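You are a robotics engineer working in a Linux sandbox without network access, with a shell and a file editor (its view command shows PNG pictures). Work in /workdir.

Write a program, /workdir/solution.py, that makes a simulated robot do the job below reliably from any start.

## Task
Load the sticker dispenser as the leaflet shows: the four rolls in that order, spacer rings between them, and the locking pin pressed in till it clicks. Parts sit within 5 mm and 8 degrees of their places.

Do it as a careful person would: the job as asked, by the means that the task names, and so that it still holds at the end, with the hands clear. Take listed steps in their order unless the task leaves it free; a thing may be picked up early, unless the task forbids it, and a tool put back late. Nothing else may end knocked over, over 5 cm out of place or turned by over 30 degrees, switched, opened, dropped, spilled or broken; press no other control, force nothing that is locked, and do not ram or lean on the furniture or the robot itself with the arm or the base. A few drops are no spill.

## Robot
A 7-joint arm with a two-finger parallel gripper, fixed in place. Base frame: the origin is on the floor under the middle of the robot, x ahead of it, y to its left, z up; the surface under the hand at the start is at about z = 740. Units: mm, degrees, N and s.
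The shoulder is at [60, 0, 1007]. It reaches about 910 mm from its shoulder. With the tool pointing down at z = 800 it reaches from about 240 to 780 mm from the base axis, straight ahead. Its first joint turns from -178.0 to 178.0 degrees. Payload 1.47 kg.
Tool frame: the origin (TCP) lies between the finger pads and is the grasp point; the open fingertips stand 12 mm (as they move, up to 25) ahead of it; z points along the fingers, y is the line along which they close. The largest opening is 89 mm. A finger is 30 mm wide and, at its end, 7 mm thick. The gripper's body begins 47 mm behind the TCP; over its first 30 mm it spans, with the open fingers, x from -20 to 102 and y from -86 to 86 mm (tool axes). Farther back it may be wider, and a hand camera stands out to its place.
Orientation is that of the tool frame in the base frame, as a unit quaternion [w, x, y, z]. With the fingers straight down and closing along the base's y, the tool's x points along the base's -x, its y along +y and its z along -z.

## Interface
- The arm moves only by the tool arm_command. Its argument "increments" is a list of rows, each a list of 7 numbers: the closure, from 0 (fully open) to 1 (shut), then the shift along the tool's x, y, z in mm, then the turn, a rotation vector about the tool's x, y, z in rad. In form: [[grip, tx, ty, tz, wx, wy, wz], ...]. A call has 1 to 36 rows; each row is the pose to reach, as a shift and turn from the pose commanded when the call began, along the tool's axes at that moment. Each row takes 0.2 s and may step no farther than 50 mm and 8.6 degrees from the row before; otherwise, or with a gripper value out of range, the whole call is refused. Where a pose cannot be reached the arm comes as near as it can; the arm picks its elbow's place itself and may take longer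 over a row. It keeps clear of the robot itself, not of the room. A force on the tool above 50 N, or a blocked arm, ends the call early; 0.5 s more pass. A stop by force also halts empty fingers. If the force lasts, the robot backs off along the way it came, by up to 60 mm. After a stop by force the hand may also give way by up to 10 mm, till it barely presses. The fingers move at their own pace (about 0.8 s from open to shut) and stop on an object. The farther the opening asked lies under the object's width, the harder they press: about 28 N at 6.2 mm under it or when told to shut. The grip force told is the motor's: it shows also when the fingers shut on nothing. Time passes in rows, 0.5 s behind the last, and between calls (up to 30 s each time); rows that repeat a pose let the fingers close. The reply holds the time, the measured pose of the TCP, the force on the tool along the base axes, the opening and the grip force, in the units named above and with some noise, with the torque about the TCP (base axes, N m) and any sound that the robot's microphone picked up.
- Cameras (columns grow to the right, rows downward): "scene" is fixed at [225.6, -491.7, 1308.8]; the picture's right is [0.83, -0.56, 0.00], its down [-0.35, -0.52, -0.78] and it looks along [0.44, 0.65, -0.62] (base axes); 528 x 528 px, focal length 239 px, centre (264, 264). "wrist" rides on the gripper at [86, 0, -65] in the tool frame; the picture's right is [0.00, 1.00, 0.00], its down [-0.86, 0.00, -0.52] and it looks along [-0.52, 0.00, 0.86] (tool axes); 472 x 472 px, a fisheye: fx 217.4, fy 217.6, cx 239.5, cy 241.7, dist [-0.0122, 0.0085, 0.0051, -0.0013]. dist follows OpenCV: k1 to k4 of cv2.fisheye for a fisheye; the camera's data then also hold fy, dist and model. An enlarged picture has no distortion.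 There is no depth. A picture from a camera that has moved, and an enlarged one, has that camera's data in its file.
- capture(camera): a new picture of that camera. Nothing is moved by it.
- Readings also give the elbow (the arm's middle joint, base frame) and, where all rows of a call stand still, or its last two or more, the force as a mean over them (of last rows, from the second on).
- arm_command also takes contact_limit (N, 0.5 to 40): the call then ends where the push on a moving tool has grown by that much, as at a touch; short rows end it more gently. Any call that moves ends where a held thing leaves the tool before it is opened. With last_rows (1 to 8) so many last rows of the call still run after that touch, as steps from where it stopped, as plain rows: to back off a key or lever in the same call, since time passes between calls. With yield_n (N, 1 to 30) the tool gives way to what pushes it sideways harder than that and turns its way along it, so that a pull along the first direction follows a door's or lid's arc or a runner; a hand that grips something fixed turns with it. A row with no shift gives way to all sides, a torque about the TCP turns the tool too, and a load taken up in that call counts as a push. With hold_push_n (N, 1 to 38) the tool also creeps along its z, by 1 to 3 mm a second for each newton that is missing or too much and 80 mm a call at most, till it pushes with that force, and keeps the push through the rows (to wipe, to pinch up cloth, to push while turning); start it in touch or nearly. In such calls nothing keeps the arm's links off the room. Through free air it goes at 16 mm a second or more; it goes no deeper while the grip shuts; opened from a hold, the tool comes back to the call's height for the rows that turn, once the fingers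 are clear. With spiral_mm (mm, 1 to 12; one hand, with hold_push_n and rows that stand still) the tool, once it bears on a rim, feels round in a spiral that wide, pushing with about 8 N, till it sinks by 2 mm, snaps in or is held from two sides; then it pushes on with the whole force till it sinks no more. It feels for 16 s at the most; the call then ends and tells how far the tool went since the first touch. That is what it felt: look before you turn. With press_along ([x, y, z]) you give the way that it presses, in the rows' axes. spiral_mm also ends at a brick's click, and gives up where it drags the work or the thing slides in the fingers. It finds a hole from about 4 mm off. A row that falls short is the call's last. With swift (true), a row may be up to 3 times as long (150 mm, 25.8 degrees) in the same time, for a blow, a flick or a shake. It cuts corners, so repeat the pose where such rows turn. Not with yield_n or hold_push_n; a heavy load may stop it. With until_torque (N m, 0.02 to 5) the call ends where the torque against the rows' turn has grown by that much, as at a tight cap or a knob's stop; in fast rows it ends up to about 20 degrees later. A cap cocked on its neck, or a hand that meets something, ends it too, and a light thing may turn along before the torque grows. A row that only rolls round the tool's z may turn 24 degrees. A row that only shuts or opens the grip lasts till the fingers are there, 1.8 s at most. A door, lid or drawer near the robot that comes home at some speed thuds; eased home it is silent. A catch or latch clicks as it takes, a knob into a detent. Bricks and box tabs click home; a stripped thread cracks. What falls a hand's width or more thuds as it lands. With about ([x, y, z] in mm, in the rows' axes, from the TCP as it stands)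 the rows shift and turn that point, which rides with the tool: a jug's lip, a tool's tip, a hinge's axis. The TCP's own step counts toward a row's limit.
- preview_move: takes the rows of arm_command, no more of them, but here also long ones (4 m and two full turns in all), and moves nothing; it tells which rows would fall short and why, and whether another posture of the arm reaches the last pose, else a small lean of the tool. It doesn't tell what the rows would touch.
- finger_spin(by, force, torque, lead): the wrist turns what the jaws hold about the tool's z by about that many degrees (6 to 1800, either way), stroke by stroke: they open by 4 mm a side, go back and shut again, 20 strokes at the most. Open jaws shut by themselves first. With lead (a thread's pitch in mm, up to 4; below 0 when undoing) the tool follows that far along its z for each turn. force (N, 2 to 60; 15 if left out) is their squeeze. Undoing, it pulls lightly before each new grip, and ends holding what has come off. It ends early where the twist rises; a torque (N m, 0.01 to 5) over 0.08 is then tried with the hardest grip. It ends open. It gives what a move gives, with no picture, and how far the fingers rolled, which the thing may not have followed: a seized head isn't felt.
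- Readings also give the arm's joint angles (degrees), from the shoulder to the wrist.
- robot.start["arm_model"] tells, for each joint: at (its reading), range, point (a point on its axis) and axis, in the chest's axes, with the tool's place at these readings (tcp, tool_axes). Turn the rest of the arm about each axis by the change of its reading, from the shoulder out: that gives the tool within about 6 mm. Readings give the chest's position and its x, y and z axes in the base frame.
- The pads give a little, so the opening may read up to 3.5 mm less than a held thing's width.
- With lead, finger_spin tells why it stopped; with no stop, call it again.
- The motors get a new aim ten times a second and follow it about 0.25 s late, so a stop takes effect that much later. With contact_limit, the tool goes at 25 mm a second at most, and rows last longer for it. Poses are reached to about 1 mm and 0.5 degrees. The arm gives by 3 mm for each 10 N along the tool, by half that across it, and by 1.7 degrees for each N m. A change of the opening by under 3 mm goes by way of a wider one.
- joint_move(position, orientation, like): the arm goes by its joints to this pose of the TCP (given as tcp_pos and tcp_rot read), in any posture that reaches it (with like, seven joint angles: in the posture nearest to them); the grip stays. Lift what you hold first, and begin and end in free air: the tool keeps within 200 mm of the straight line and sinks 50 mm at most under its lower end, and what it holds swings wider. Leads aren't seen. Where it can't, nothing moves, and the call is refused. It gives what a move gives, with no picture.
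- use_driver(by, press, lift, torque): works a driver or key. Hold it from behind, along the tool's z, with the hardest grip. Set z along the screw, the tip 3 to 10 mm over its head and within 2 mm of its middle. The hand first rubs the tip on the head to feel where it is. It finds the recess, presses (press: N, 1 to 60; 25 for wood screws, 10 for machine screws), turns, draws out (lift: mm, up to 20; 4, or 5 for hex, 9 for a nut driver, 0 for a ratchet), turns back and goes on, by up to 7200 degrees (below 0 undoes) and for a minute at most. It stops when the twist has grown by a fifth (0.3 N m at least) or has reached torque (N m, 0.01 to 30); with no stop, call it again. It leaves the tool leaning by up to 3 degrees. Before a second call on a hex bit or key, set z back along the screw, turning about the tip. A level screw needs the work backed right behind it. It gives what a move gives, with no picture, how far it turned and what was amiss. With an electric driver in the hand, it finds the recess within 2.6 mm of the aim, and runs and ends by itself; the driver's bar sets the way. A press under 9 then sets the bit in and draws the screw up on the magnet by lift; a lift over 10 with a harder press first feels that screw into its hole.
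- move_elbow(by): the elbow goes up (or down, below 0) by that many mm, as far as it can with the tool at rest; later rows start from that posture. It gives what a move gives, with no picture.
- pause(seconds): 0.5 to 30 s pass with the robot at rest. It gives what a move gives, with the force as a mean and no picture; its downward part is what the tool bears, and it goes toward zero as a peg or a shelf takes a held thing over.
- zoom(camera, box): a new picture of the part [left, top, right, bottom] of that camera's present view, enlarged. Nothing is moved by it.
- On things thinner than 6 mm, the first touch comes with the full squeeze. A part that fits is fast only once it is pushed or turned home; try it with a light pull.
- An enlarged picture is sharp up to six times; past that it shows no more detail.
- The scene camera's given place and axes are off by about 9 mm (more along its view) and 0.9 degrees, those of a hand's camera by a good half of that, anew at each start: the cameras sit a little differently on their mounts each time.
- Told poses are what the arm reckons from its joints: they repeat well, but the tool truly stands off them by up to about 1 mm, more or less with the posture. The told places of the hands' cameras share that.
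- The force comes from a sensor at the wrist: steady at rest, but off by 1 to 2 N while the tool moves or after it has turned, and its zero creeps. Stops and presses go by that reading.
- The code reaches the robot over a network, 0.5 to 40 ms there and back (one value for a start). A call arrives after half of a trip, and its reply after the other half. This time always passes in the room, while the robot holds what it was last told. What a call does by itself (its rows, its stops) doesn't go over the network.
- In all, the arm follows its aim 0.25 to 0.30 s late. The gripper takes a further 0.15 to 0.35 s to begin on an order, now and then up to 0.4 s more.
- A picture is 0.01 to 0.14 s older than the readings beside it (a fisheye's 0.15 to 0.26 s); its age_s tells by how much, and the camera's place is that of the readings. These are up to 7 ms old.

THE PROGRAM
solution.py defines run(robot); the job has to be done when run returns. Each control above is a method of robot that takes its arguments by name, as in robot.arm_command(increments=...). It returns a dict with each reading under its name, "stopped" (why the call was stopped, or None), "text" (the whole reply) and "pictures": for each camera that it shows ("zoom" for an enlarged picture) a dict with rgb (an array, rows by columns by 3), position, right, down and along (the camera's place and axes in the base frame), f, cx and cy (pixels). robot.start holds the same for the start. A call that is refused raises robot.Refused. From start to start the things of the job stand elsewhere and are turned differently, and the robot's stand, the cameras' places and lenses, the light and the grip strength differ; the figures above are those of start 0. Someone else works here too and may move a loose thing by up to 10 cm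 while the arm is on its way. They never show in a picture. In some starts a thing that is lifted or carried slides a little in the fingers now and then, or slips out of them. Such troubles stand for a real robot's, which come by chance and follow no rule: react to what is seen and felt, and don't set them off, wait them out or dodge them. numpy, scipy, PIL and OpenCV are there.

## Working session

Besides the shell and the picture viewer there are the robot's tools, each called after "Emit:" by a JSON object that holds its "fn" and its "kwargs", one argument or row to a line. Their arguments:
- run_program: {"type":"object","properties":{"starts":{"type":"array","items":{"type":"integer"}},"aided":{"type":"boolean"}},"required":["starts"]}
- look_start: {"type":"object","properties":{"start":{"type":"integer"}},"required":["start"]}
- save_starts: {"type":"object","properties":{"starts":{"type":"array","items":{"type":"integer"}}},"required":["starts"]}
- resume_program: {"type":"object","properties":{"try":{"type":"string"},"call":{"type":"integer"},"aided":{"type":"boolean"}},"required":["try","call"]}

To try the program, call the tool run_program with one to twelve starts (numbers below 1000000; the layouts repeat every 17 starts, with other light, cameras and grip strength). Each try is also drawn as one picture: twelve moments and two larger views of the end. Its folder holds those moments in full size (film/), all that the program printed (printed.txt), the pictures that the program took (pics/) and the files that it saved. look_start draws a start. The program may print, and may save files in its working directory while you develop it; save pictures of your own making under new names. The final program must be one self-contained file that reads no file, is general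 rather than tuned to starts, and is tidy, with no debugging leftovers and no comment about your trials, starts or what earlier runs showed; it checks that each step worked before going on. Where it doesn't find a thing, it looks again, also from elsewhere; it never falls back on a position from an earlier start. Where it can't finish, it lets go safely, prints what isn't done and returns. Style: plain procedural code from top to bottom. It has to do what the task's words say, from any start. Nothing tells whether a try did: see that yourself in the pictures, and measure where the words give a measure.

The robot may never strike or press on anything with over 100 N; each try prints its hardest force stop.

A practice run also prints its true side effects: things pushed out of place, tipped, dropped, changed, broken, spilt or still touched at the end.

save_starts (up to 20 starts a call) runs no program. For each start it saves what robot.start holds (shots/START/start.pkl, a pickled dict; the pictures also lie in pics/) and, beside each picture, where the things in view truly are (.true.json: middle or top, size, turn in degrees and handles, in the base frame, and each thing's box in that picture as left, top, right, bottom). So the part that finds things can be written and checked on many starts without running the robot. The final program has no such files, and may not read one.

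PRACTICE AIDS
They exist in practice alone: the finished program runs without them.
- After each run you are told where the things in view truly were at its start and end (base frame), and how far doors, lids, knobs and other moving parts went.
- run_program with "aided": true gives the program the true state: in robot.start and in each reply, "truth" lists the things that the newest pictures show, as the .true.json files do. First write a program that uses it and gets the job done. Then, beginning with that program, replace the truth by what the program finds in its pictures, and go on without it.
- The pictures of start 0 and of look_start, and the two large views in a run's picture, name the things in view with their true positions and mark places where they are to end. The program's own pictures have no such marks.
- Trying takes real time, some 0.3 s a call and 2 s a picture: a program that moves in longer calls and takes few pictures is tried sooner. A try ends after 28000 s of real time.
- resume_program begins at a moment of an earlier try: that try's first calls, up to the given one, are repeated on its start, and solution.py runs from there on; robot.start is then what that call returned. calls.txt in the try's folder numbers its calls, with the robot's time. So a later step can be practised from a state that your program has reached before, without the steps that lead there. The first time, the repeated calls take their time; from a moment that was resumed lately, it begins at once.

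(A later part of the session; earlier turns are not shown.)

```bash
cd /workdir; cat src/p1_shapes.py src/p4_motion.py
```

```text
"""Load the sticker dispenser: rolls and spacer rings in the leaflet's order, then the locking pin.

Everything is found with the wrist camera, by fitting the known shapes to its pictures.
Lengths are in mm, angles in degrees, poses are 4 x 4 matrices in the base frame.
"""
from functools import cache
from itertools import permutations, product

import cv2
import numpy as np
from scipy.spatial import ConvexHull
from scipy.spatial.transform import Rotation

X, Y, Z = np.eye(3)
ROLLS = ("red", "green", "blue", "yellow")

# The arm.
SHOULDER = np.array([60.0, 0.0, 1007.0])
UPPER_ARM, FOREARM, FOREARM_BEND, WRIST_OFFSET, WRIST_LENGTH = 297.7, 351.2, 12.75, 76.0, 247.0
FULL_OPENING = 88.8
CARRY_HEIGHT, CARRY_TILT = 160.0, 38.0
# The dispenser: origin under the middle of its plate, x along the rod to its tip.
PLATE = np.array([119.6, 54.6, 12.6])  # half its length, half its width, its height
ROD_HEIGHT, ROD_RADIUS = 75.0, 12.0
ROD_ROOT, ROD_HOLE, ROD_TIP = -102.0, 42.1, 58.1
# The pin: origin in the middle of its head, x along it to its tip.
HEAD_HALF, HEAD_RADIUS, PIN_COLLAR, PIN_TIP = 9.8, 8.75, 25.9, 52.9
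PIN_START, PIN_HOME = 14.0, PIN_TIP - PIN_COLLAR  # how deep it goes in freely, and when it is home
# The leaflet: origin in the middle of its lower edge, x to the reader's right, y away from the reader.
SHEET_UP = np.array([0.0, np.sin(np.radians(25)), np.cos(np.radians(25))])
# The places on which the table is mapped.
GRID_STEP = 5.0
GRID = np.stack(np.meshgrid(np.arange(-300, 1100, GRID_STEP), np.arange(-1000, 1000, GRID_STEP), [0.0]), -1)[:, :, 0]

arm = {}    # the robot, its last readings and the pose last commanded
world = {}  # what has been found out so far


class Trouble(Exception):
    """A step went wrong and may be tried again."""


class Lost(Exception):
    """The job cannot be finished."""


# ---------------------------------------------------------------- poses

def unit(v):
    return v / np.linalg.norm(v, axis=-1, keepdims=True)


def heading(angle):
    return np.array([np.cos(np.radians(angle)), np.sin(np.radians(angle)), 0.0])


def bearing(v):
    return np.degrees(np.arctan2(v[1], v[0]))


def wrap(angle):
    return (angle + 180) % 360 - 180


def turn(degrees):
    """The rotation for a rotation vector given in degrees."""
    return Rotation.from_rotvec(degrees, degrees=True).as_matrix()


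def turn_of(rotation):
    return Rotation.from_matrix(rotation).as_rotvec(degrees=True)


def angle_between(a, b):
    return np.degrees(np.arccos(np.clip(unit(a) @ unit(b), -1, 1)))


def turn_onto(a, b):
    """The shortest rotation that takes direction a to direction b."""
    axis = np.cross(a, b)
    return turn(axis / (np.linalg.norm(axis) + 1e-12) * angle_between(a, b))


def frame(rotation=np.eye(3), place=(0, 0, 0)):
    pose = np.eye(4)
    pose[:3, :3], pose[:3, 3] = rotation, place
    return pose


def along(axis, place):
    """A pose whose x runs along the axis and whose y is level."""
    return frame(turn(Z * bearing(axis)) @ turn(Y * (angle_between(axis, Z) - 90)), place)


def shifted(pose, by):
    return frame(pose[:3, :3], pose[:3, 3] + by)


def apply(pose, points):
    return np.asarray(points, float) @ pose[:3, :3].T + pose[:3, 3]


def inverse(pose):
    return frame(pose[:3, :3].T, -pose[:3, 3] @ pose[:3, :3])


def distance(a, b):
    return np.linalg.norm(a[:3, 3] - b[:3, 3])


# ---------------------------------------------------------------- shapes, made of convex solids

def box(xs, ys, zs):
    return np.array(list(product(xs, ys, zs)), float)


def lathe(profile, height=0.0, sides=40):
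    """The corners of a body turned about x, from pairs of x and radius."""
    angles = np.arange(sides) * 2 * np.pi / sides
    return np.array([[x, r * np.cos(a), height + r * np.sin(a)] for x, r in profile for a in angles])


def curve(points, normals):
    """A closed line on a surface, as edge samples: point, direction and the normals on its two sides."""
    directions = unit(np.roll(points, -1, 0) - np.roll(points, 1, 0))
    normals = np.broadcast_to(normals, points.shape)
    return np.stack([points, directions, normals, normals], 1)


def make_shape(solids, curves=(), spacing=4.0):
    """Faces and edge samples of a thing, from pairs of corner points and colour."""
    faces, edges, colours = [], [], []
    for corners, colour in solids:
        hull = ConvexHull(corners)
        faces.append(np.unique(hull.equations.round(5), axis=0))
        for i, k in product(range(len(hull.simplices)), range(3)):
            j = hull.neighbors[i, k]
            first, second = hull.equations[i, :3], hull.equations[j, :3]
            if j > i and first @ second < 0.99999:
                a, b = corners[np.delete(hull.simplices[i], k)]
                count = max(1, round(np.linalg.norm(b - a) / spacing))
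                edges += [[a + (b - a) * (s + 0.5) / count, unit(b - a), first, second] for s in range(count)]
                colours += [colour] * count
    for samples in curves:
        edges += list(samples)
        colours += [""] * len(samples)
    points = np.vstack([np.array(edges)[:, 0]] + [corners for corners, _ in solids])
    return {"faces": faces, "edges": np.array(edges), "colours": np.array(colours), "points": points}


def disc_shape(radius, half, bore, colour):
    bores = [curve(lathe([(side * half, bore)], sides=28), side * X) for side in (-1, 1)]
    shape = make_shape([(lathe([(-half, radius), (half, radius)], sides=48), colour)], bores, 3.0)
    return shape | {"radius": radius, "half": half}


def dispenser_shape(*load):
    corner = [(12.7 + 20 * np.cos(a), 88.5 + 20 * np.sin(a)) for a in np.radians(np.arange(10, 91, 20))]
    upright = np.array([[x, side * y, z] for x in (ROD_ROOT - 9.5, ROD_ROOT) for side in (-1, 1)
                        for y, z in corner + [(44.6, 12)]])
    rod = lathe([(ROD_ROOT, ROD_RADIUS), (ROD_TIP - 5, ROD_RADIUS), (ROD_TIP, 7.8)], ROD_HEIGHT, 32)
    rim = np.array([3.05 * heading(a) for a in range(0, 360, 15)])
    rim[:, 2] = np.sqrt(ROD_RADIUS ** 2 - rim[:, 1] ** 2)
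    hole = curve(rim + [ROD_HOLE, 0, ROD_HEIGHT], unit(rim * [0, 1, 1]))
    plate = box((-1, 1), (-1, 1), (0.12, 1)) * PLATE
    return make_shape([(plate, "grey"), (upright, "grey"), (rod, ""), *load], [hole])


def leaflet_shape():
    def patch(left, right, low, high, front):
        return np.array([x * X + v * SHEET_UP + y * Y for x, v, y in box((left, right), (low, high), (front, 0.5))])
    return make_shape([(patch(-210, 210, 0, 292, 0), "white"), (patch(56, 196, 14.5, 80, -0.1), "dark")], spacing=10)


def cradle_shape(half, rails_end, *extras):
    rails = [box((5 - half, rails_end), (13 * side, 26 * side), (8, 13)) for side in (-1, 1)]
    return make_shape([(part, "wood") for part in (box((-half, half), (-40, 40), (1, 8)), *rails, *extras)])


def pin_shape():
    head = lathe([(-HEAD_HALF, 7.8), (1.2 - HEAD_HALF, HEAD_RADIUS), (HEAD_HALF, HEAD_RADIUS)], sides=24)
    collar = lathe([(HEAD_HALF, 4.86), (PIN_COLLAR, 4.86)], sides=20)
    shaft = lathe([(PIN_COLLAR, 2.97), (PIN_TIP - 1.5, 2.97), (PIN_TIP, 1.8)], sides=16)
    shape = make_shape([(head, "black"), (collar, "steel"), (shaft, "steel")], spacing=1.5)
    return shape | {"radius": HEAD_RADIUS, "half": HEAD_HALF}


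def tip_reach(opening):
    """How far the fingertips stand ahead of the TCP: they swing on links."""
    return np.sqrt(55 ** 2 - (opening / 2 - 8.9) ** 2) - 30


def hand_corners(opening):
    """The hand's solids in the tool frame: the fingers first, the camera last."""
    tip, inner = tip_reach(opening), opening / 2
    knuckle = min(inner + 52, 86)
    finger = [np.vstack([box((-15, 15), (inner, inner + 7), (tip - 41, tip - 3)),
                         box((-12, 12), (inner, inner + 7), (tip,))]),
              box((-11, 11), (inner + 7, inner + 14), (tip - 45, tip - 10)),
              np.array([[x, y, z] for x in (-13, 13) for y, z in [(inner + 3, tip - 41), (inner + 19, tip - 40),
                        (knuckle, tip - 66), (knuckle, tip - 80), (12, -50)]])]
    body = np.vstack([box((-25, 25), (-53, 53), (-47,)), box((-40, 40), (-57, 57), (-150, -290))])
    return (finger + [part * [1, -1, 1] for part in finger]
            + [body, box((-55, -28), (-16, 16), (-120, -76)), box((62, 104), (-22, 22), (-95, -47))])


@cache
def hand_shape(opening):
    return make_shape([(corners, "") for corners in hand_corners(opening)], spacing=5)


def kind_of(name):
    return name.split()[0]


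def shape_of(name):
    return SHAPES[kind_of(name)]


def gap(shape, pose, other, other_pose):
    """About how far two things are apart; below 0 they overlap."""
    relative = inverse(other_pose) @ pose
    pairs = (apply(relative, shape["points"]), other), (apply(inverse(relative), other["points"]), shape)
    return min((points @ planes[:, :3].T + planes[:, 3]).max(1).min()
               for points, thing in pairs for planes in thing["faces"])


def placed(faces, pose):
    """The solids' faces, moved to a pose."""
    return [planes @ inverse(pose) for planes in faces]


SHAPES = {colour: disc_shape(27.0, 11.9, 13.3, colour) for colour in ROLLS} | {
    "ring": disc_shape(28.85, 5.95, 14.0, "white"), "dispenser": dispenser_shape(), "leaflet": leaflet_shape(),
    "cradle": cradle_shape(145, 104, box((112, 142), (-15, 15), (8, 38))), "tray": cradle_shape(80, 75),
    "pin": pin_shape()}


# ---------------------------------------------------------------- moving

def note(reply):
    """Keep the readings of a reply, and the commanded pose in step with them."""
    w, x, y, z = reply["tcp_rot"]
    arm["tool"] = frame(Rotation.from_quat([x, y, z, w]).as_matrix(), reply["tcp_pos"])
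    arm.update(opening=reply["grip_width"], force=np.array(reply["wrist_force"]), joints=reply["joint angles"])
    arm["clicked"] = arm.get("clicked") or "snap" in str(reply.get("heard"))
    arm.setdefault("aim", arm["tool"])
    return reply


def between(a, b, share):
    return frame(turn(share * turn_of(b[:3, :3] @ a[:3, :3].T)) @ a[:3, :3], a[:3, 3] + share * (b - a)[:3, 3])


def angle_apart(a, b):
    return np.linalg.norm(turn_of(a[:3, :3].T @ b[:3, :3]))


def apart(a, b):
    """How far two poses are apart; a degree counts as 2 mm."""
    return max(distance(a, b), 2 * angle_apart(a, b))


def line(start, goal, step):
    count = max(1, int(np.ceil(max(distance(start, goal) / step, angle_apart(start, goal) / 8.1))))
    return [between(start, goal, (k + 1) / count) for k in range(count)]


def send(poses, opening=None, **options):
    """Run through the poses; give the reason if the arm did not get to the last."""
    if opening is not None:
        arm["grip"] = float(np.clip(1 - opening / FULL_OPENING, 0, 1))
    for first in range(0, len(poses), 36):
        start, chunk = arm["aim"], poses[first:first + 36]
        steps = [inverse(start) @ pose for pose in chunk]
        rows = [[arm["grip"], *step[:3, 3].tolist(), *np.radians(turn_of(step[:3, :3])).tolist()] for step in steps]
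        stopped = note(arm["robot"].arm_command(increments=rows, **options))["stopped"]
        arm["aim"] = chunk[-1]
        short = apart(arm["aim"], arm["tool"]) > 4 and first + 36 >= len(poses)
        if stopped or short and np.linalg.norm(arm["force"]) < 4:
            way = [pose for a, b in zip([start] + chunk, chunk) for pose in line(a, b, 0.25)]
            nearest = min(way, key=lambda pose: distance(pose, arm["tool"]))
            arm["aim"] = nearest if apart(nearest, arm["tool"]) < 2 else arm["tool"]
        if arm["held"] and (arm["opening"] < arm["least opening"] or "left the tool" in str(stopped)):
            name, arm["held"] = arm["held"][0], None
            raise Trouble(f"the part '{name}' has slipped out of the fingers")
        if stopped or short:
            return stopped or "the arm fell short"
    return None


def rest(poses):
    """Run through the poses in free air and come to rest."""
    stopped = send(poses + poses[-1:] * 2)
    if stopped and apart(arm["tool"], poses[-1]) < 15:
        stopped = send(poses[-1:] * 4)
    if stopped:
        raise Trouble(f"a move ended early ({stopped})")
    arm["aim"] = between(arm["aim"], arm["tool"], 0.3)


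def move(goal, step=20):
    rest(line(arm["aim"], goal, step))


def feel(goal, limit, step=5.0, tries=2):
    """Go straight to the goal, but end at a touch that is felt on each try; tell whether the goal was reached."""
    return any(not send(line(arm["aim"], goal, step), contact_limit=limit) for _ in range(tries))


def set_opening(opening):
    send([arm["aim"]], opening)


def posture(pose):
    """With the elbow up: the wrist's distance from the shoulder, and the angles of the last two joints."""
    ahead = pose[:3, 2]
    flange = forearm = pose[:3, 3] - WRIST_LENGTH * ahead - SHOULDER
    for _ in range(4):
        offset = unit(forearm - (forearm @ ahead) * ahead)
        wrist = flange - WRIST_OFFSET * offset
        stretch = np.linalg.norm(wrist)
        corner = (FOREARM ** 2 + stretch ** 2 - UPPER_ARM ** 2) / (2 * FOREARM * stretch)
        forearm = turn(unit(np.cross(Z, wrist)) * (np.degrees(np.arccos(min(corner, 1))) + FOREARM_BEND)) @ wrist
    bend = angle_between(forearm, ahead) * np.sign(np.cross(forearm, ahead) @ np.cross(Z, wrist))
    return stretch, bend, np.degrees(np.arctan2(-offset @ pose[:3, 1], offset @ pose[:3, 0]))


def reachable(pose, spare=6):
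    """Can the arm take the pose with something to spare, in mm of stretch and half as many degrees?"""
    stretch, bend, roll = posture(pose)
    return 240 < stretch < UPPER_ARM + FOREARM - 8 - spare and 7 + spare / 2 < bend < 165 and abs(roll) < 166 - spare / 2


def clearance(pose, opening, places=None, held=None):
    """About how near the hand, with what it holds, comes to the table and the known things."""
    movers = [(hand_shape(round(opening)), pose)] + ([(shape_of(held[0]), pose @ held[1])] if held else [])
    gaps = [apply(at, shape["points"])[:, 2].min() - world["table"] for shape, at in movers]
    for name, place in (world["places"] if places is None else places).items():
        if distance(pose, place) < 150 + 2 * np.abs(shape_of(name)["points"]).max():
            gaps += [gap(shape, at, shape_of(name), place) for shape, at in movers]
    return min(gaps)


def lifted(pose, height=CARRY_HEIGHT):
    return shifted(pose, Z * max(world["table"] + height - pose[2, 3], 0))


def way_out(pose, backward=True):
    """Poses that lead from the work up to carrying height, at first straight back or upward between the pads."""
    direction = -pose[:3, 2] if backward else unit(Z - pose[:3, 1] * pose[2, 1])
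    way = [shifted(pose, length * direction) for length in (0, 12, 30, 60)]
    return way + [lifted(way[-1])]


def follow(way, step=20):
    rest([pose for a, b in zip([arm["aim"]] + way, way) for pose in line(a, b, step)])


def ease_in(goal, direction, near):
    """Push the held part straight on to the goal, giving way sideways where it binds.

    A firm stop within the distance near of the goal ends it. Gives how far the hand stays short.
    """
    free, stuck = arm["force"], 0
    length = left = (goal - arm["tool"])[:3, 3] @ direction
    marks = [length]
    while marks[-1] > 0:
        marks.append(max(0, marks[-1] - (1 if marks[-1] < 6 else 2 if marks[-1] > length - 24 or marks[-1] < 11 else 5)))
    for _ in range(25):
        ahead = [mark for mark in marks if mark < (goal - arm["aim"])[:3, 3] @ direction - 0.3] or [0]
        stopped = send([shifted(goal, -mark * direction) for mark in ahead], contact_limit=3.5)
        if stopped:
            send([shifted(arm["aim"], direction)] * 3)
        before, left, push = left, (goal - arm["tool"])[:3, 3] @ direction, arm["force"] - free
        against, stuck = -push @ direction, stuck + 1 if left > before - 0.5 else 0
        #D dbg('ease', float(left), float(against), push + against * direction, bool(stopped))
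        if not stopped or stuck > 2 or left < near and against > 3:
            break
        goal = shifted(goal, np.clip(0.2 * (push + against * direction), -0.7, 0.7))
    return left


def polar(pose):
    """A pose as azimuth, radius and height about the first joint, the tool's spin, and its lean."""
    out = pose[:3, 3] - SHOULDER
    local = turn(-Z * bearing(out)) @ pose[:3, :3]
    lean, roll = turn_onto(-Z, local[:, 2]), posture(pose)[2]
    spin = wrap(bearing(lean.T @ local[:, 0]) + roll) - roll
    return np.array([bearing(out), np.hypot(out[0], out[1]), pose[2, 3], spin, *turn_of(lean)])


def from_polar(azimuth, radius, height, spin, *lean):
    """Without spin and lean the fingers point down, with the camera on the side away from the robot."""
    rotation = turn(Z * azimuth) @ turn(lean) @ turn(Z * spin) @ turn(X * 180)
    return frame(rotation, SHOULDER * [1, 1, 0] + radius * heading(azimuth) + height * Z)


def swing(goal, radius, rise, tilt):
    """Poses that lead up to carrying height and round to the goal, on the way raised, tilted and, if given, at a radius."""
    first, last = polar(lifted(arm["aim"])), polar(goal)
    for end in first, last:
        end[1:3] = radius or end[1], end[2] + rise
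    dense = [from_polar(*(first + (last - first) * s)) @ frame(turn(Y * tilt)) for s in np.linspace(0, 1, 200)]
    way = [arm["aim"]]
    for pose, following in zip(dense, dense[1:] + [goal]):
        if distance(way[-1], following) > 30 or angle_apart(way[-1], following) > 8:
            way += line(way[-1], pose, 30)
    return way + line(way[-1], goal, 30)


def plan_travel(goal):
    """The plainest swing to the goal that is in reach and keeps clear of things, or failing that the best.

    A disc is carried tilted, so that it would fall flat and not roll off the table.
    """
    ends = np.array([polar(arm["aim"])[1], polar(goal)[1]])
    radii = [None] + sorted(range(380, 700, 50), key=lambda radius: np.sum((ends - radius) ** 2))
    carrying = arm["held"] and arm["held"][0] != "pin" and apart(arm["aim"], goal) > 90
    tilted = list(product(radii, (0, 35), (CARRY_TILT, -CARRY_TILT))) if carrying else []
    ways = []
    for radius, rise, tilt in tilted + list(product(radii, (0, 35), (0,))):
        way = swing(goal, radius, rise, tilt)
        if (tilt or radius) and not all(reachable(pose, 0) for pose in way[1:-1]):
            continue
        gaps = [clearance(pose, arm["opening"], held=arm["held"]) for pose in way]
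        short = max(0, max(posture(pose)[0] for pose in way) - (UPPER_ARM + FOREARM - 8))
        ways.append((min(gaps) - min(25, gaps[0], gaps[-1]) - short, way[1:]))
        if ways[-1][0] > -1:
            #D if carrying or radius or rise: dbg('carry', tilt, radius, rise, len(way))
            break
    return max(ways, key=lambda entry: entry[0])[1]


def travel(goal):
    rest(plan_travel(goal))
    if abs(arm["joints"][2]) > 30:
        note(arm["robot"].move_elbow(by=200))


def look_from(eye, spin=0, pitch=0):
    """Bring the camera to the eye's place, or as near to it as reach and room allow."""
    azimuth, radius = bearing(eye - SHOULDER), np.linalg.norm((eye - SHOULDER)[:2])
    for inward, tilt in product(range(0, 400, 20), sorted((0, 12, 24, 36), key=lambda tilt: abs(tilt - pitch))):
        pose = from_polar(azimuth, max(radius, 380) - inward, eye[2], spin, 0, 0, 0) @ frame(turn(Y * tilt))
        pose = shifted(pose, -pose[:3, :3] @ world["mount"][:3, 3])
        pose[2, 3] = max(pose[2, 3], world["table"] + CARRY_HEIGHT)
        if reachable(pose) and clearance(pose, arm["opening"], held=arm["held"]) > 15:
            return travel(pose)
    raise Trouble("there is no place to look from")


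def look_at(point, spin, pitch=0, away=250):
    """Bring the point into the middle of the picture."""
    look_from(point + away * turn(Z * (bearing(point - SHOULDER) + spin)) @ turn(Y * (31 - pitch)) @ Z, spin, pitch)


def snapshot():
    return make_view(arm["robot"].capture(camera="wrist")["pictures"]["wrist"], arm["opening"])


def close_up(point, radius):
    """An enlarged picture of what lies within the radius round the point."""
    lens = world["lens"] | {"tool": arm["tool"]}
    limits = np.array(lens["image"].shape[1::-1])
    half = np.clip(lens["f"] * np.arctan(radius * pixels_per_mm(lens, point) / lens["f"]), 40, limits.min() / 2 - 1)
    middle = np.clip(project(lens, point), half, limits - half)
    corners = [int(value) for value in (*(middle - half), *(middle + half))]
    return make_view(arm["robot"].zoom(camera="wrist", box=corners)["pictures"]["zoom"], arm["opening"])
```

```bash
cd /workdir; cat src/p5_job.py src/p6_handle.py
```

```text
# ---------------------------------------------------------------- getting to know the table

def begin(robot):
    arm.clear()
    world.clear()
    arm.update(robot=robot, grip=0.0, held=None)
    note(robot.start)
    picture = robot.start["pictures"]["wrist"]
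    mount = inverse(arm["tool"]) @ camera_pose(picture)
    world.update({"told mount": mount, "mount": mount, "table": 740.0, "places": {}, "loaded": {}, "failed grips": []})
    world["lens"] = make_view(picture, arm["opening"])


def unfold(pose):
    """Go to a pose by the joints, so that the elbow is up and the wrist untwisted."""
    x, y, z, w = Rotation.from_matrix(pose[:3, :3]).as_quat().tolist()
    try:
        note(arm["robot"].joint_move(position=pose[:3, 3].tolist(), orientation=[w, x, y, z],
                                     like=[float(polar(pose)[0]), -15, 0, 110, 0, 45, 0]))
    except arm["robot"].Refused:
        return
    arm["aim"] = pose if apart(pose, arm["tool"]) < 2 else arm["tool"]


def survey_pose(azimuth, attempt=0):
    return from_polar(azimuth, 460 + 50 * (attempt % 2), world["table"] + 320, 0, 0, -22, 0)


def survey(attempt=0):
    """Pictures of the whole table; each further attempt looks from other places."""
    azimuths = np.arange(-80, 50, 30) + (0, 15, -15)[attempt % 3]
    views = []
    for azimuth in azimuths[::1 if polar(arm["aim"])[0] < azimuths.mean() else -1]:
        travel(survey_pose(azimuth, attempt))
        views.append(snapshot())
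    if "table colour" not in world:
        learn_table_colour(np.vstack([view["image"] for view in views]))
    map_table(views)
    return views


def set_dispenser(pose):
    """Note where the dispenser stands; what is on its rod goes with it."""
    world["places"]["dispenser"] = pose
    for name, x in world["loaded"].items():
        world["places"][name] = on_rod(x)


def on_rod(x):
    return world["places"]["dispenser"] @ frame(place=(x, 0, ROD_HEIGHT))


def calibrate():
    """Look at the dispenser from several sides to learn how the camera really sits on the hand."""
    pose, views, told = world["places"]["dispenser"], [], world["mount"]
    middle = pose[:3, 3] + 40 * Z
    for spin, pitch in (100, 0), (0, 0), (0, 36), (-70, 24), (-100, 0):
        look_at(middle, spin, pitch, 260)
        views.append(close_up(middle, 155))
    pose = refine(SHAPES["dispenser"], shifted(pose, Z * (world["table"] - pose[2, 3])), views,
                  (25, 18, 12, 8, 5, 3, 2, 1.5, 1, 1), (10, 10, 0.3, 0, 0, 3), calibrate=True)
    shares = [support(SHAPES["dispenser"], pose, [view]) for view in views]
    #D dbg('calibrated', np.array(shares), (inverse(told) @ world["mount"])[:3, 3], pose[:3, 3], bearing(pose[:, 0]))
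    if min(shares) < 0.5:
        world["mount"] = told
        raise Trouble("the looks at the dispenser do not agree")
    set_dispenser(pose)


def read_leaflet(views):
    """The parts in the order in which they go on the rod."""
    for side in 0, -90, 90:
        leaflet = world["places"]["leaflet"]
        panel = apply(leaflet, 126 * X + 47 * SHEET_UP)
        look_from(panel + leaflet[:3, :3] @ [side, -150, 250], 0, 36)
        views = views + [snapshot()]
        leaflet = refine(SHAPES["leaflet"], leaflet, nearest_views(views, panel, 3), (12, 8, 5, 3, 2),
                         (10, 10, 3, 0, 0, 3), solids_of("dispenser"))
        world["places"]["leaflet"] = leaflet
        order, clearness = read_order(leaflet, close_up(panel, 90))
        #D dbg('order', order, float(clearness))
        if clearness > 0.5:
            return [order[0], "ring 1", order[1], "ring 2", order[2], "ring 3", order[3]]
    raise Trouble("the leaflet cannot be read")


def get_bearings():
    """Find the leaflet, the dispenser and the parts; give the parts' order."""
    for attempt in range(4):
        try:
            world["places"].clear()
            views = survey(attempt)
            for name, search in ("leaflet", search_leaflet), ("dispenser", search_dispenser):
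                share, pose = search(views)
                #D dbg(name, share, pose if pose is None else pose[:3, 3])
                if share < 0.3:
                    raise Trouble(f"the {name} is not in sight")
                world["places"][name] = pose
            calibrate()
            order = read_leaflet(views)
            place_discs(order, views, [])
            return order
        except Trouble as trouble:
            print("Looking again:", trouble)
    raise Trouble("the dispenser and its leaflet were not found")


def place_discs(names, views, ruled_out):
    """Note the likeliest places of the discs that are not yet on the rod; of the rings, the nearest to it goes first."""
    for kind in {kind_of(name) for name in names if name not in world["loaded"]}:
        wanted = [name for name in names if kind_of(name) == kind and name not in world["loaded"]]
        found = [pose for score, pose in search_discs(kind, views)
                 if score > 0.2 and all(kind != other or distance(pose, wrong) > 15 for other, wrong in ruled_out)]
        found = sorted(found[:len(wanted)], key=lambda pose: distance(pose, on_rod(ROD_TIP)))
        world["places"] = others_than(*wanted) | dict(zip(wanted, found))
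        #D for name, pose in zip(wanted, found): dbg(name, pose[:3, 3], pose[:3, 0])


def held_solids():
    return placed(shape_of(arm["held"][0])["faces"], arm["tool"] @ arm["held"][1]) if arm["held"] else []


def check_dispenser(views):
    """Refit the dispenser where it was last seen; tell whether the newest view still shows it about there."""
    shape, pose = SHAPES["dispenser"], world["places"]["dispenser"]
    others = solids_of("leaflet", *world["loaded"]) + held_solids()
    guesses = [pose, sweep(shape, [pose], [8 * pose[:3, 0], 5 * pose[:3, 1]], 1.5, views, others)[0][1]]
    fit = best_fit(shape, guesses, views, (4, 3, 2, 1.5, 1), (4, 4, 0, 0, 0, 2), others, enough=0.2)[1]
    share = support(shape, fit, views[-1:], others, 0.1)
    #D dbg('dispenser', share, (inverse(pose) @ fit)[:3, 3], wrap(bearing(fit[:, 0]) - bearing(pose[:, 0])))
    if share > 0.5:
        set_dispenser(fit)
    return share > 0.5


def find_dispenser():
    """Search for the dispenser after it has been moved."""
    for attempt in range(3):
        share, pose = search_dispenser(survey(attempt))
        if share > 0.3:
            set_dispenser(shifted(pose, Z * (world["table"] - pose[2, 3])))
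            look_at(pose[:3, 3] + 40 * Z, 0, 24, 260)
            if check_dispenser([close_up(pose[:3, 3] + 40 * Z, 155)]):
                return
    raise Trouble("the dispenser is not to be found")


def settled(kind, pose):
    """A disc that lies nearly flat on the table or the plate lies quite flat on it."""
    for ground in world["table"], world["table"] + PLATE[2]:
        sunk = ground + SHAPES[kind]["half"] - pose[2, 3]
        if abs(pose[2, 0]) > 0.995 and abs(sunk) < 2.5:
            return along(np.sign(pose[2, 0]) * Z, pose[:3, 3] + sunk * Z)
    return along(pose[:3, 0], pose[:3, 3])


def look_at_disc(name):
    """Look at both faces of a disc where it was last seen, and in doubt from more sides; give its pose if it is there."""
    kind, pose, others = kind_of(name), world["places"][name], solids_of(*others_than(name))
    views, axis = [], heading(bearing(pose[:, 0]))
    for attempt in range(3):
        middle = pose[:3, 3]
        for side in sorted((-axis, axis), key=lambda side: side @ (pose - arm["aim"])[:3, 3]):
            look_from(middle + 215 * Z + 105 * side, np.clip(wrap(bearing(side) - bearing(middle - SHOULDER)), -60, 60))
            views.append(close_up(middle, 65))
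        share, pose = fit_disc(kind, middle, 20, views, others)
        if share < 0.65:
            leaning = fit_disc(kind, middle, 20, views, others, (15, 30, 45, 60, 75))
            share, pose = leaning if leaning[0] > share + 0.05 else (share, pose)
        score = rate(SHAPES[kind], pose, np.zeros((1, 3)), views, 3, others)[0]
        #D dbg('look', name, share, score, pose[:3, 3], pose[:3, 0])
        if share < 0.25 or score < 0.25:
            return None
        faces_seen = abs(pose[:3, 0] @ axis) > 0.8 or abs(pose[2, 0]) > 0.5 or kind == "ring" or attempt
        if share > 0.6 - 0.07 * attempt and np.linalg.norm(pose[:3, 3] - middle) < 20 and faces_seen:
            pose = settled(kind, pose)
            return pose if kind == "ring" else turn_core_forward(pose, views, others)
        axis = turn(Z * 90 / (attempt + 1)) @ axis
    return None


def find_disc(name, order):
    """Look where the disc was last seen, and failing that over the whole table."""
    ruled_out = []
    for attempt in range(6):
        if name in world["places"]:
            pose = look_at_disc(name)
            if pose is not None:
                world["places"][name] = pose
                return
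            ruled_out.append((kind_of(name), world["places"].pop(name)))
        views = survey(attempt)
        place_discs(order, views, ruled_out)
        place_cradles(views)
    raise Lost(f"the part '{name}' is not to be found")


def look_at_pin(place, span):
    """Look closely round a place from three sides; give the pin's pose if it is there."""
    for _ in range(2):
        views = []
        for spin in (-110, 0, 110)[::1 if polar(arm["aim"])[3] < 0 else -1]:
            look_at(place, spin)
            views.append(close_up(place, span + 35))
        if "cradle" in world["places"]:
            cradle, others = world["places"]["cradle"], solids_of(*others_than("cradle", "pin"))
            share, fit = slide_cradle("cradle", cradle, 30, views, others)
            #D dbg('cradle', share, (inverse(cradle) @ fit)[:3, 3])
            world["places"]["cradle"] = fit if share > 0.2 else cradle
        share, pose = fit_pin(place, span, views, solids_of(*others_than("pin")))
        #D dbg('look pin', share, pose[:3, 3], pose[:3, 0])
        if share > 0.4 and np.linalg.norm((pose[:3, 3] - place)[:2]) < 35:
            return pose
        if share < 0.25:
            return None
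        place, span = pose[:3, 3], 30
    return None


def find_pin():
    """Look where the pin was last seen, and failing that at the black spots on the table and on the dispenser's plate."""
    last = world["places"].pop("pin", None)
    pose = None if last is None else look_at_pin(last[:3, 3], 40)
    for attempt in range(3):
        if pose is not None:
            world["places"]["pin"] = pose
            return
        views = survey(attempt)
        place_cradles(views)
        spots = [(place + 30 * Z, 45) for place in search_pin(views)]
        plate = [(apply(world["places"]["dispenser"], (x, 0, 20)), 80) for x in (70, -50)]
        for place, span in spots[:1] + plate[:1] + spots[1:] + plate[1:]:
            pose = look_at_pin(place, span)
            if pose is not None:
                break
    if pose is None:
        raise Lost("the pin is not to be found")
    world["places"]["pin"] = pose


# ---------------------------------------------------------------- gripping and putting down
# A seat is the pose of a part in the tool frame.

def seat_at(angle, x, z, shift=0.0, askew=0.0):
    """The part's axis runs at the angle from the tool's x toward its z, and passes (x, z) at shift from its middle.

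    askew turns the axis out of the pads' plane; at 90 the pads close on a disc's faces.
    """
    rotation = turn(-Y * angle) @ turn(Z * askew) @ turn(X * (180 if abs(wrap(angle)) < 90 else 0))
    return frame(rotation, (x, 0, z)) @ frame(place=-shift * X)


def is_square(seat):
    return abs(seat[1, 0]) < 0.15


def width_of(name, seat):
    """How wide the part is where it comes between the pads."""
    x, y, z = apply(seat, shape_of(name)["points"]).T
    return 2 * abs(y[(abs(x) < 16) & (z < 26)]).max()


def working_seats(name):
    """Seats from which a part can go straight to the rod, each with its cost.

    A disc's leading face stands clear of the fingers, so that it can be pushed up to its neighbour.
    """
    if name != "pin":
        return [(depth + 0.7 * abs(pitch) + 9 * (side == 0), seat_at(side + pitch, 0, depth, 16.5 - shape_of(name)["half"]))
                for side, pitch, depth in product((0, 180), (0, 6, -6, 12, 18, 24, 30), (2, 6, 10))]
    upright = [(depth + pitch, seat_at(90 + pitch, 0, depth)) for pitch in (0, 10, 20, 30) for depth in (8, 13)]
    points = (0, 12), (-4, 15), (0, 19), (-7, 18), (-7, 20), (-3, 21), (6, 20), (-10, 15)
    return upright + [(30 + z - x / 2 + 1.2 * abs(angle - 42), seat_at(angle, x, z))
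                      for angle in (42, 32, 52, 20, 0) for x, z in points]


def other_seats(name):
    """Seats that serve to fetch a part from where it lies awkwardly, each with its cost."""
    if name != "pin":
        across = [(z - x / 2, seat_at(angle, x, z)) for angle in range(-215, 145, 15)
                  for x, z in ((0, 4), (0, 11), (-6, 10), (-10, 10), (-11, 13), (-11, 17), (0, 17))]
        return across + [(z / 2 + abs(x) + abs(off), seat_at(0, x, z, askew=side + off))
                         for side, off, x, z in product((90, -90), (0, 25, -25), (0, 10, -10), (20, 32))]
    holds = [(0, 0, 0), (4, -10, 0), (18, 28, 0), (22, 36, 0), (40, 43, 0), (45, 50, 0)]
    holds += [(abs(askew) / 2, 0, askew) for askew in (25, -25, 45, -45)]
    return [(cost + z, seat_at(angle, x, z, shift, askew)) for cost, shift, askew in holds
            for angle in (0, 20, -20, 35, -35, 180, 200, 160, 215, 145) for x, z in ((0, 15), (0, 19), (0, 21), (-6, 20))]


def plan_exit(name, seat, grasp, obstacles):
    """The shifts that take a gripped part into the open, if need be first out from under something; or None."""
    width = width_of(name, seat)
    least = min(1, clearance(grasp, width, obstacles, (name, seat))) - 0.7
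    directions = [-grasp[:3, 2]] + [heading(angle) for angle in range(0, 360, 30)]
    detours = [[rise * Z, rise * Z + length * direction, 55 * Z + length * direction]
               for rise, length, direction in product((30, 3), (20, 45, 75, 110), directions)]
    for shifts in [[55 * Z]] + detours:
        way = [shifted(grasp, shift) for shift in shifts]
        poses = (pose for a, b in zip([grasp] + way, way + [lifted(way[-1])]) for pose in line(a, b, 10))
        if all(reachable(pose, 0) and clearance(pose, width, obstacles, (name, seat)) > least
               and clearance(pose, width, obstacles) > 0.5 for pose in poses):
            return shifts
    return None


def plan_grip(name, seats, serves, obstacles, spare):
    """The plainest free grip on a part whose seat serves for what comes next, or None."""
    shape, pose = shape_of(name), world["places"][name]
    ends = [pose] + ([pose @ frame(turn(Z * 180))] if kind_of(name) == "ring" else [])
    rolled = [end @ frame(turn(X * roll)) for end in ends for roll in range(0, 360, 6)]
    outward, choices, served = unit((pose[:3, 3] - SHOULDER) * [1, 1, 0]), [], {}
    for (k, (cost, seat)), part in product(enumerate(seats), rolled):
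        grasp = part @ inverse(seat)
        lean, skew = np.degrees([np.arccos(np.clip(-grasp[2, 2], -1, 1)), abs(grasp[2, 1])])
        if lean < 62 and skew < 20:
            choices.append((cost + lean / 2 + skew - grasp[:3, 0] @ outward, k, part, grasp))
    standing = name != "pin" and abs(pose[2, 0]) < 0.2
    floor = pose[2, 3] - shape["radius"] + 6.2 if standing else world["table"] + 1.2
    widths = [width_of(name, seat) for _, seat in seats]
    for play, (_, k, part, grasp) in product((17, 7), sorted(choices, key=lambda choice: choice[0])):
        seat, width = seats[k][1], widths[k]
        if (served.get(k) is False or apply(grasp, hand_shape(round(width))["points"])[:, 2].min() < floor
                or not reachable(grasp, spare) or any(apart(grasp, failed) < 20 for failed in world["failed grips"])
                or min(clearance(grasp, opening, obstacles) for opening in (width, width + play)) < 1.2):
            continue
        for backward in True, False:
            if all(reachable(at, spare) and clearance(at, width + play, obstacles) > least
                   for at, least in zip(way_out(grasp, backward)[1:], (1.5, 3, 6, 10))):
                served[k] = served.get(k) or serves(seat) is not None
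                shifts = served[k] and plan_exit(name, seat, grasp, obstacles)
                if shifts:
                    #D dbg('grip', name, k, seat[:3, 0], seat[:3, 3], width, play, backward, spare, float(angle_between(grasp[:3, 2], -Z)), shifts[-1])
                    return {"part": part, "seat": seat, "opening": width + play, "backward": backward, "exit": shifts}
                break
    return None


def choose_grip(name, plan_use):
    """A grip that leads straight to the rod, else one to put the part down better, else any."""
    known = others_than(name)
    for obstacles in known, {key: pose for key, pose in known.items() if key not in ("cradle", "tray")}:
        for seats, serves, spare in ((working_seats(name), lambda seat: plan_use(seat, 14), 14),
                                     (working_seats(name), lambda seat: plan_use(seat, 4), 2),
                                     (working_seats(name) + other_seats(name), lambda seat: plan_use(seat, 0), 2),
                                     (other_seats(name), lambda seat: plan_laying(name, seat, (0,)), 2),
                                     (other_seats(name), lambda seat: True, 0)):
            grip = plan_grip(name, seats, serves, obstacles, spare)
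            if grip:
                return grip
    world["failed grips"].clear()
    raise Trouble(f"there is no way to grip the part '{name}'")


def realigned(pose, fit):
    """The fitted pose with the first pose's turn about the part's own axis."""
    return frame(turn_onto(pose[:3, 0], fit[:3, 0]) @ pose[:3, :3], fit[:3, 3])


def refit_part(name, pose, span):
    """The part's pose as now seen within a span of the given one, or None."""
    shape, others = shape_of(name), solids_of(*others_than(name))
    view = close_up(apply(pose, shape["points"].mean(0)), 48)
    guesses = [pose, sweep(shape, [pose], [span * X, span * Y], 2, [view], others)[0][1]]
    share, fit = best_fit(shape, guesses, [view], (3, 2, 1.5, 1), (4, 4, 0.6, 1, 1, 3), others, enough=0.4)
    #D dbg('refit', name, share, (fit - pose)[:3, 3], angle_between(pose[:3, 0], fit[:3, 0]))
    return realigned(pose, fit) if share > 0.36 else None


def give_up_grip(name, grip, why):
    """Leave the part where it is, and remember not to try the same grip again."""
    arm["held"] = None
    world["places"][name] = grip["part"]
    world["failed grips"].append(grip["part"] @ inverse(grip["seat"]))
    set_opening(grip["opening"])
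    raise Trouble(f"{why} the part '{name}'")


def close_on(name, grip):
    """Bring the fingers round a part, looking again on the way, and close them."""
    pose, hand, width = grip["part"], inverse(grip["seat"]), width_of(name, grip["seat"])
    way = way_out(pose @ hand, grip["backward"])
    travel(way[-1])
    set_opening(grip["opening"])
    move(way[-2], 30)
    pose = refit_part(name, pose, 8)
    if pose is None:
        give_up_grip(name, grip, "the last look does not show")
    way = way_out(pose @ hand, grip["backward"])
    move(between(way[0], way[-2], 0.9))
    arm["way out"] = way[-2]
    if not feel(way[0], 4):
        give_up_grip(name, grip, "something is in the fingers' way to")
    seen = refit_part(name, pose, 6)
    if seen is not None and distance(seen, pose) > 2:
        feel(seen @ hand, 4, 2)
    set_opening(0)
    arm["least opening"] = width - 4.5 if is_square(grip["seat"]) else 2
    if not arm["least opening"] < arm["opening"] < width + 2.5:
        give_up_grip(name, grip, "the fingers did not close well on")
    arm["held"] = name, grip["seat"]
    arm["sliding axes"] = turn_onto(Z, -arm["tool"][2, :3] * [1, 0, 1])
    del world["places"][name]


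def pick_up(name, plan_use):
    grip = choose_grip(name, plan_use)
    close_on(name, grip)
    grasp = arm["aim"]
    if not all(feel(shifted(grasp, shift), 3.5) for shift in grip["exit"]):
        feel(grasp, 3.5)
        give_up_grip(name, grip, "something holds back")
    del arm["way out"]


def check_held(others=()):
    """See how the part sits in the fingers now.

    It is likeliest to sit as gripped or to have slid down; a turn between the pads has to fit clearly better.
    """
    name, axes = arm["held"][0], arm["tool"][:3, :3] @ arm["sliding axes"]
    shape, pose = shape_of(name), arm["tool"] @ arm["held"][1]
    view, best, seen = close_up(apply(pose, shape["points"].mean(0)), 48), 0.4, None
    for swing, span, firmness in (0, 0, 6), (24, 13, 1), (90, 22, 1):
        turned = [frame(turn(axes[:, 1] * angle) @ pose[:3, :3], pose[:3, 3]) for angle in range(-swing, swing + 1, 6)]
        rough = sweep(shape, turned, [(span + 0.1) * axes[:, 0], max(span, 13) * axes[:, 2]], 2, [view], others, 4)
        share, fit = best_fit(shape, [pose] + [guess for _, guess in rough], [view], (3, 2, 1.5, 1, 1),
                              (3 / firmness, 1, 3, 0.7, 4 / firmness, 0.7), others, axes)
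        #D dbg('held', name, share, axes.T @ (fit - pose)[:3, 3], axes.T @ turn_of(turn_onto(pose[:3, 0], fit[:3, 0])))
        if share > best + (0.12 if name == "pin" and seen is not None else 0.05):
            best, seen = share, fit
        if swing and seen is not None:
            arm["held"] = name, inverse(arm["tool"]) @ realigned(pose, seen)
            return True
    return False


def let_go():
    """Open the fingers by enough, and draw them back."""
    arm["held"] = None
    set_opening(arm["opening"] + 17)
    follow(way_out(arm["aim"])[3:])
    set_opening(FULL_OPENING)


def bare_spot():
    """A place on the table with room round it, at a handy distance and not far from the hand."""
    radius = np.linalg.norm((GRID - SHOULDER)[..., :2], axis=-1)
    errand = np.linalg.norm((GRID - arm["aim"][:3, 3])[..., :2], axis=-1)
    merit = np.minimum(world["room"], 140) - 0.06 * errand - np.maximum(abs(radius - 480) - 90, 0)
    return GRID[np.unravel_index(merit.argmax(), merit.shape)] + Z * world["table"]


def plan_laying(name, seat, tilts):
    """The tool's pose that rests the part on bare table with its axis at one of the tilts, or None."""
    shape, spot, width = shape_of(name), bare_spot(), width_of(name, seat)
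    for tilt, angle in product(tilts, (90, -90, 60, -60, 30, -30, 120, -120, 0, 150, -150, 180)):
        part = frame(turn(Z * (bearing(spot - SHOULDER) + angle)) @ turn(Y * tilt), spot)
        tool = shifted(part, Z * (shape["half"] if tilt else shape["radius"])) @ inverse(seat)
        way = way_out(tool) + [lifted(tool)]
        if (tool[2, 2] < -0.45 and clearance(tool, width, others_than(name)) > 1
                and all(reachable(pose, 10) and clearance(pose, width + 17, others_than(name)) > 1 for pose in way[1:])):
            return tool
    return None


def lay_down():
    """Put the held part down on bare table, if possible so that it is easy to grip anew."""
    name, seat = arm["held"]
    tool = plan_laying(name, seat, (0,) if name == "pin" else (0, 90, -90))
    if tool is None:
        spot = bare_spot()
        tool = frame(turn(Z * bearing(spot - SHOULDER)) @ turn(X * 180), spot + 20 * Z)
    travel(lifted(tool))
    move(shifted(tool, 45 * Z))
    feel(shifted(tool, -3 * Z), 3, 2.5)
    world["places"][name] = arm["tool"] @ seat
    let_go()


def recover():
    """Rise clear of the work, and open the fingers if they are empty."""
    if not arm["held"] and arm["grip"] == 1:
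        set_opening(arm["opening"] + 25)
    if arm["aim"][2, 3] < world["table"] + CARRY_HEIGHT - 5:
        back = arm.pop("way out", None)
        if back is not None and distance(back, arm["aim"]) < 65:
            send(line(arm["aim"], back, 15))
        send(line(arm["aim"], lifted(arm["aim"]), 15))
    if not arm["held"] and arm["grip"] > 0:
        set_opening(FULL_OPENING)


def regroup(name, mishaps):
    """Get ready for another try; after every second mishap, start afresh with the part."""
    recover()
    if mishaps and mishaps % 2 == 0:
        if arm["held"]:
            lay_down()
        else:
            world["places"].pop(name, None)
```

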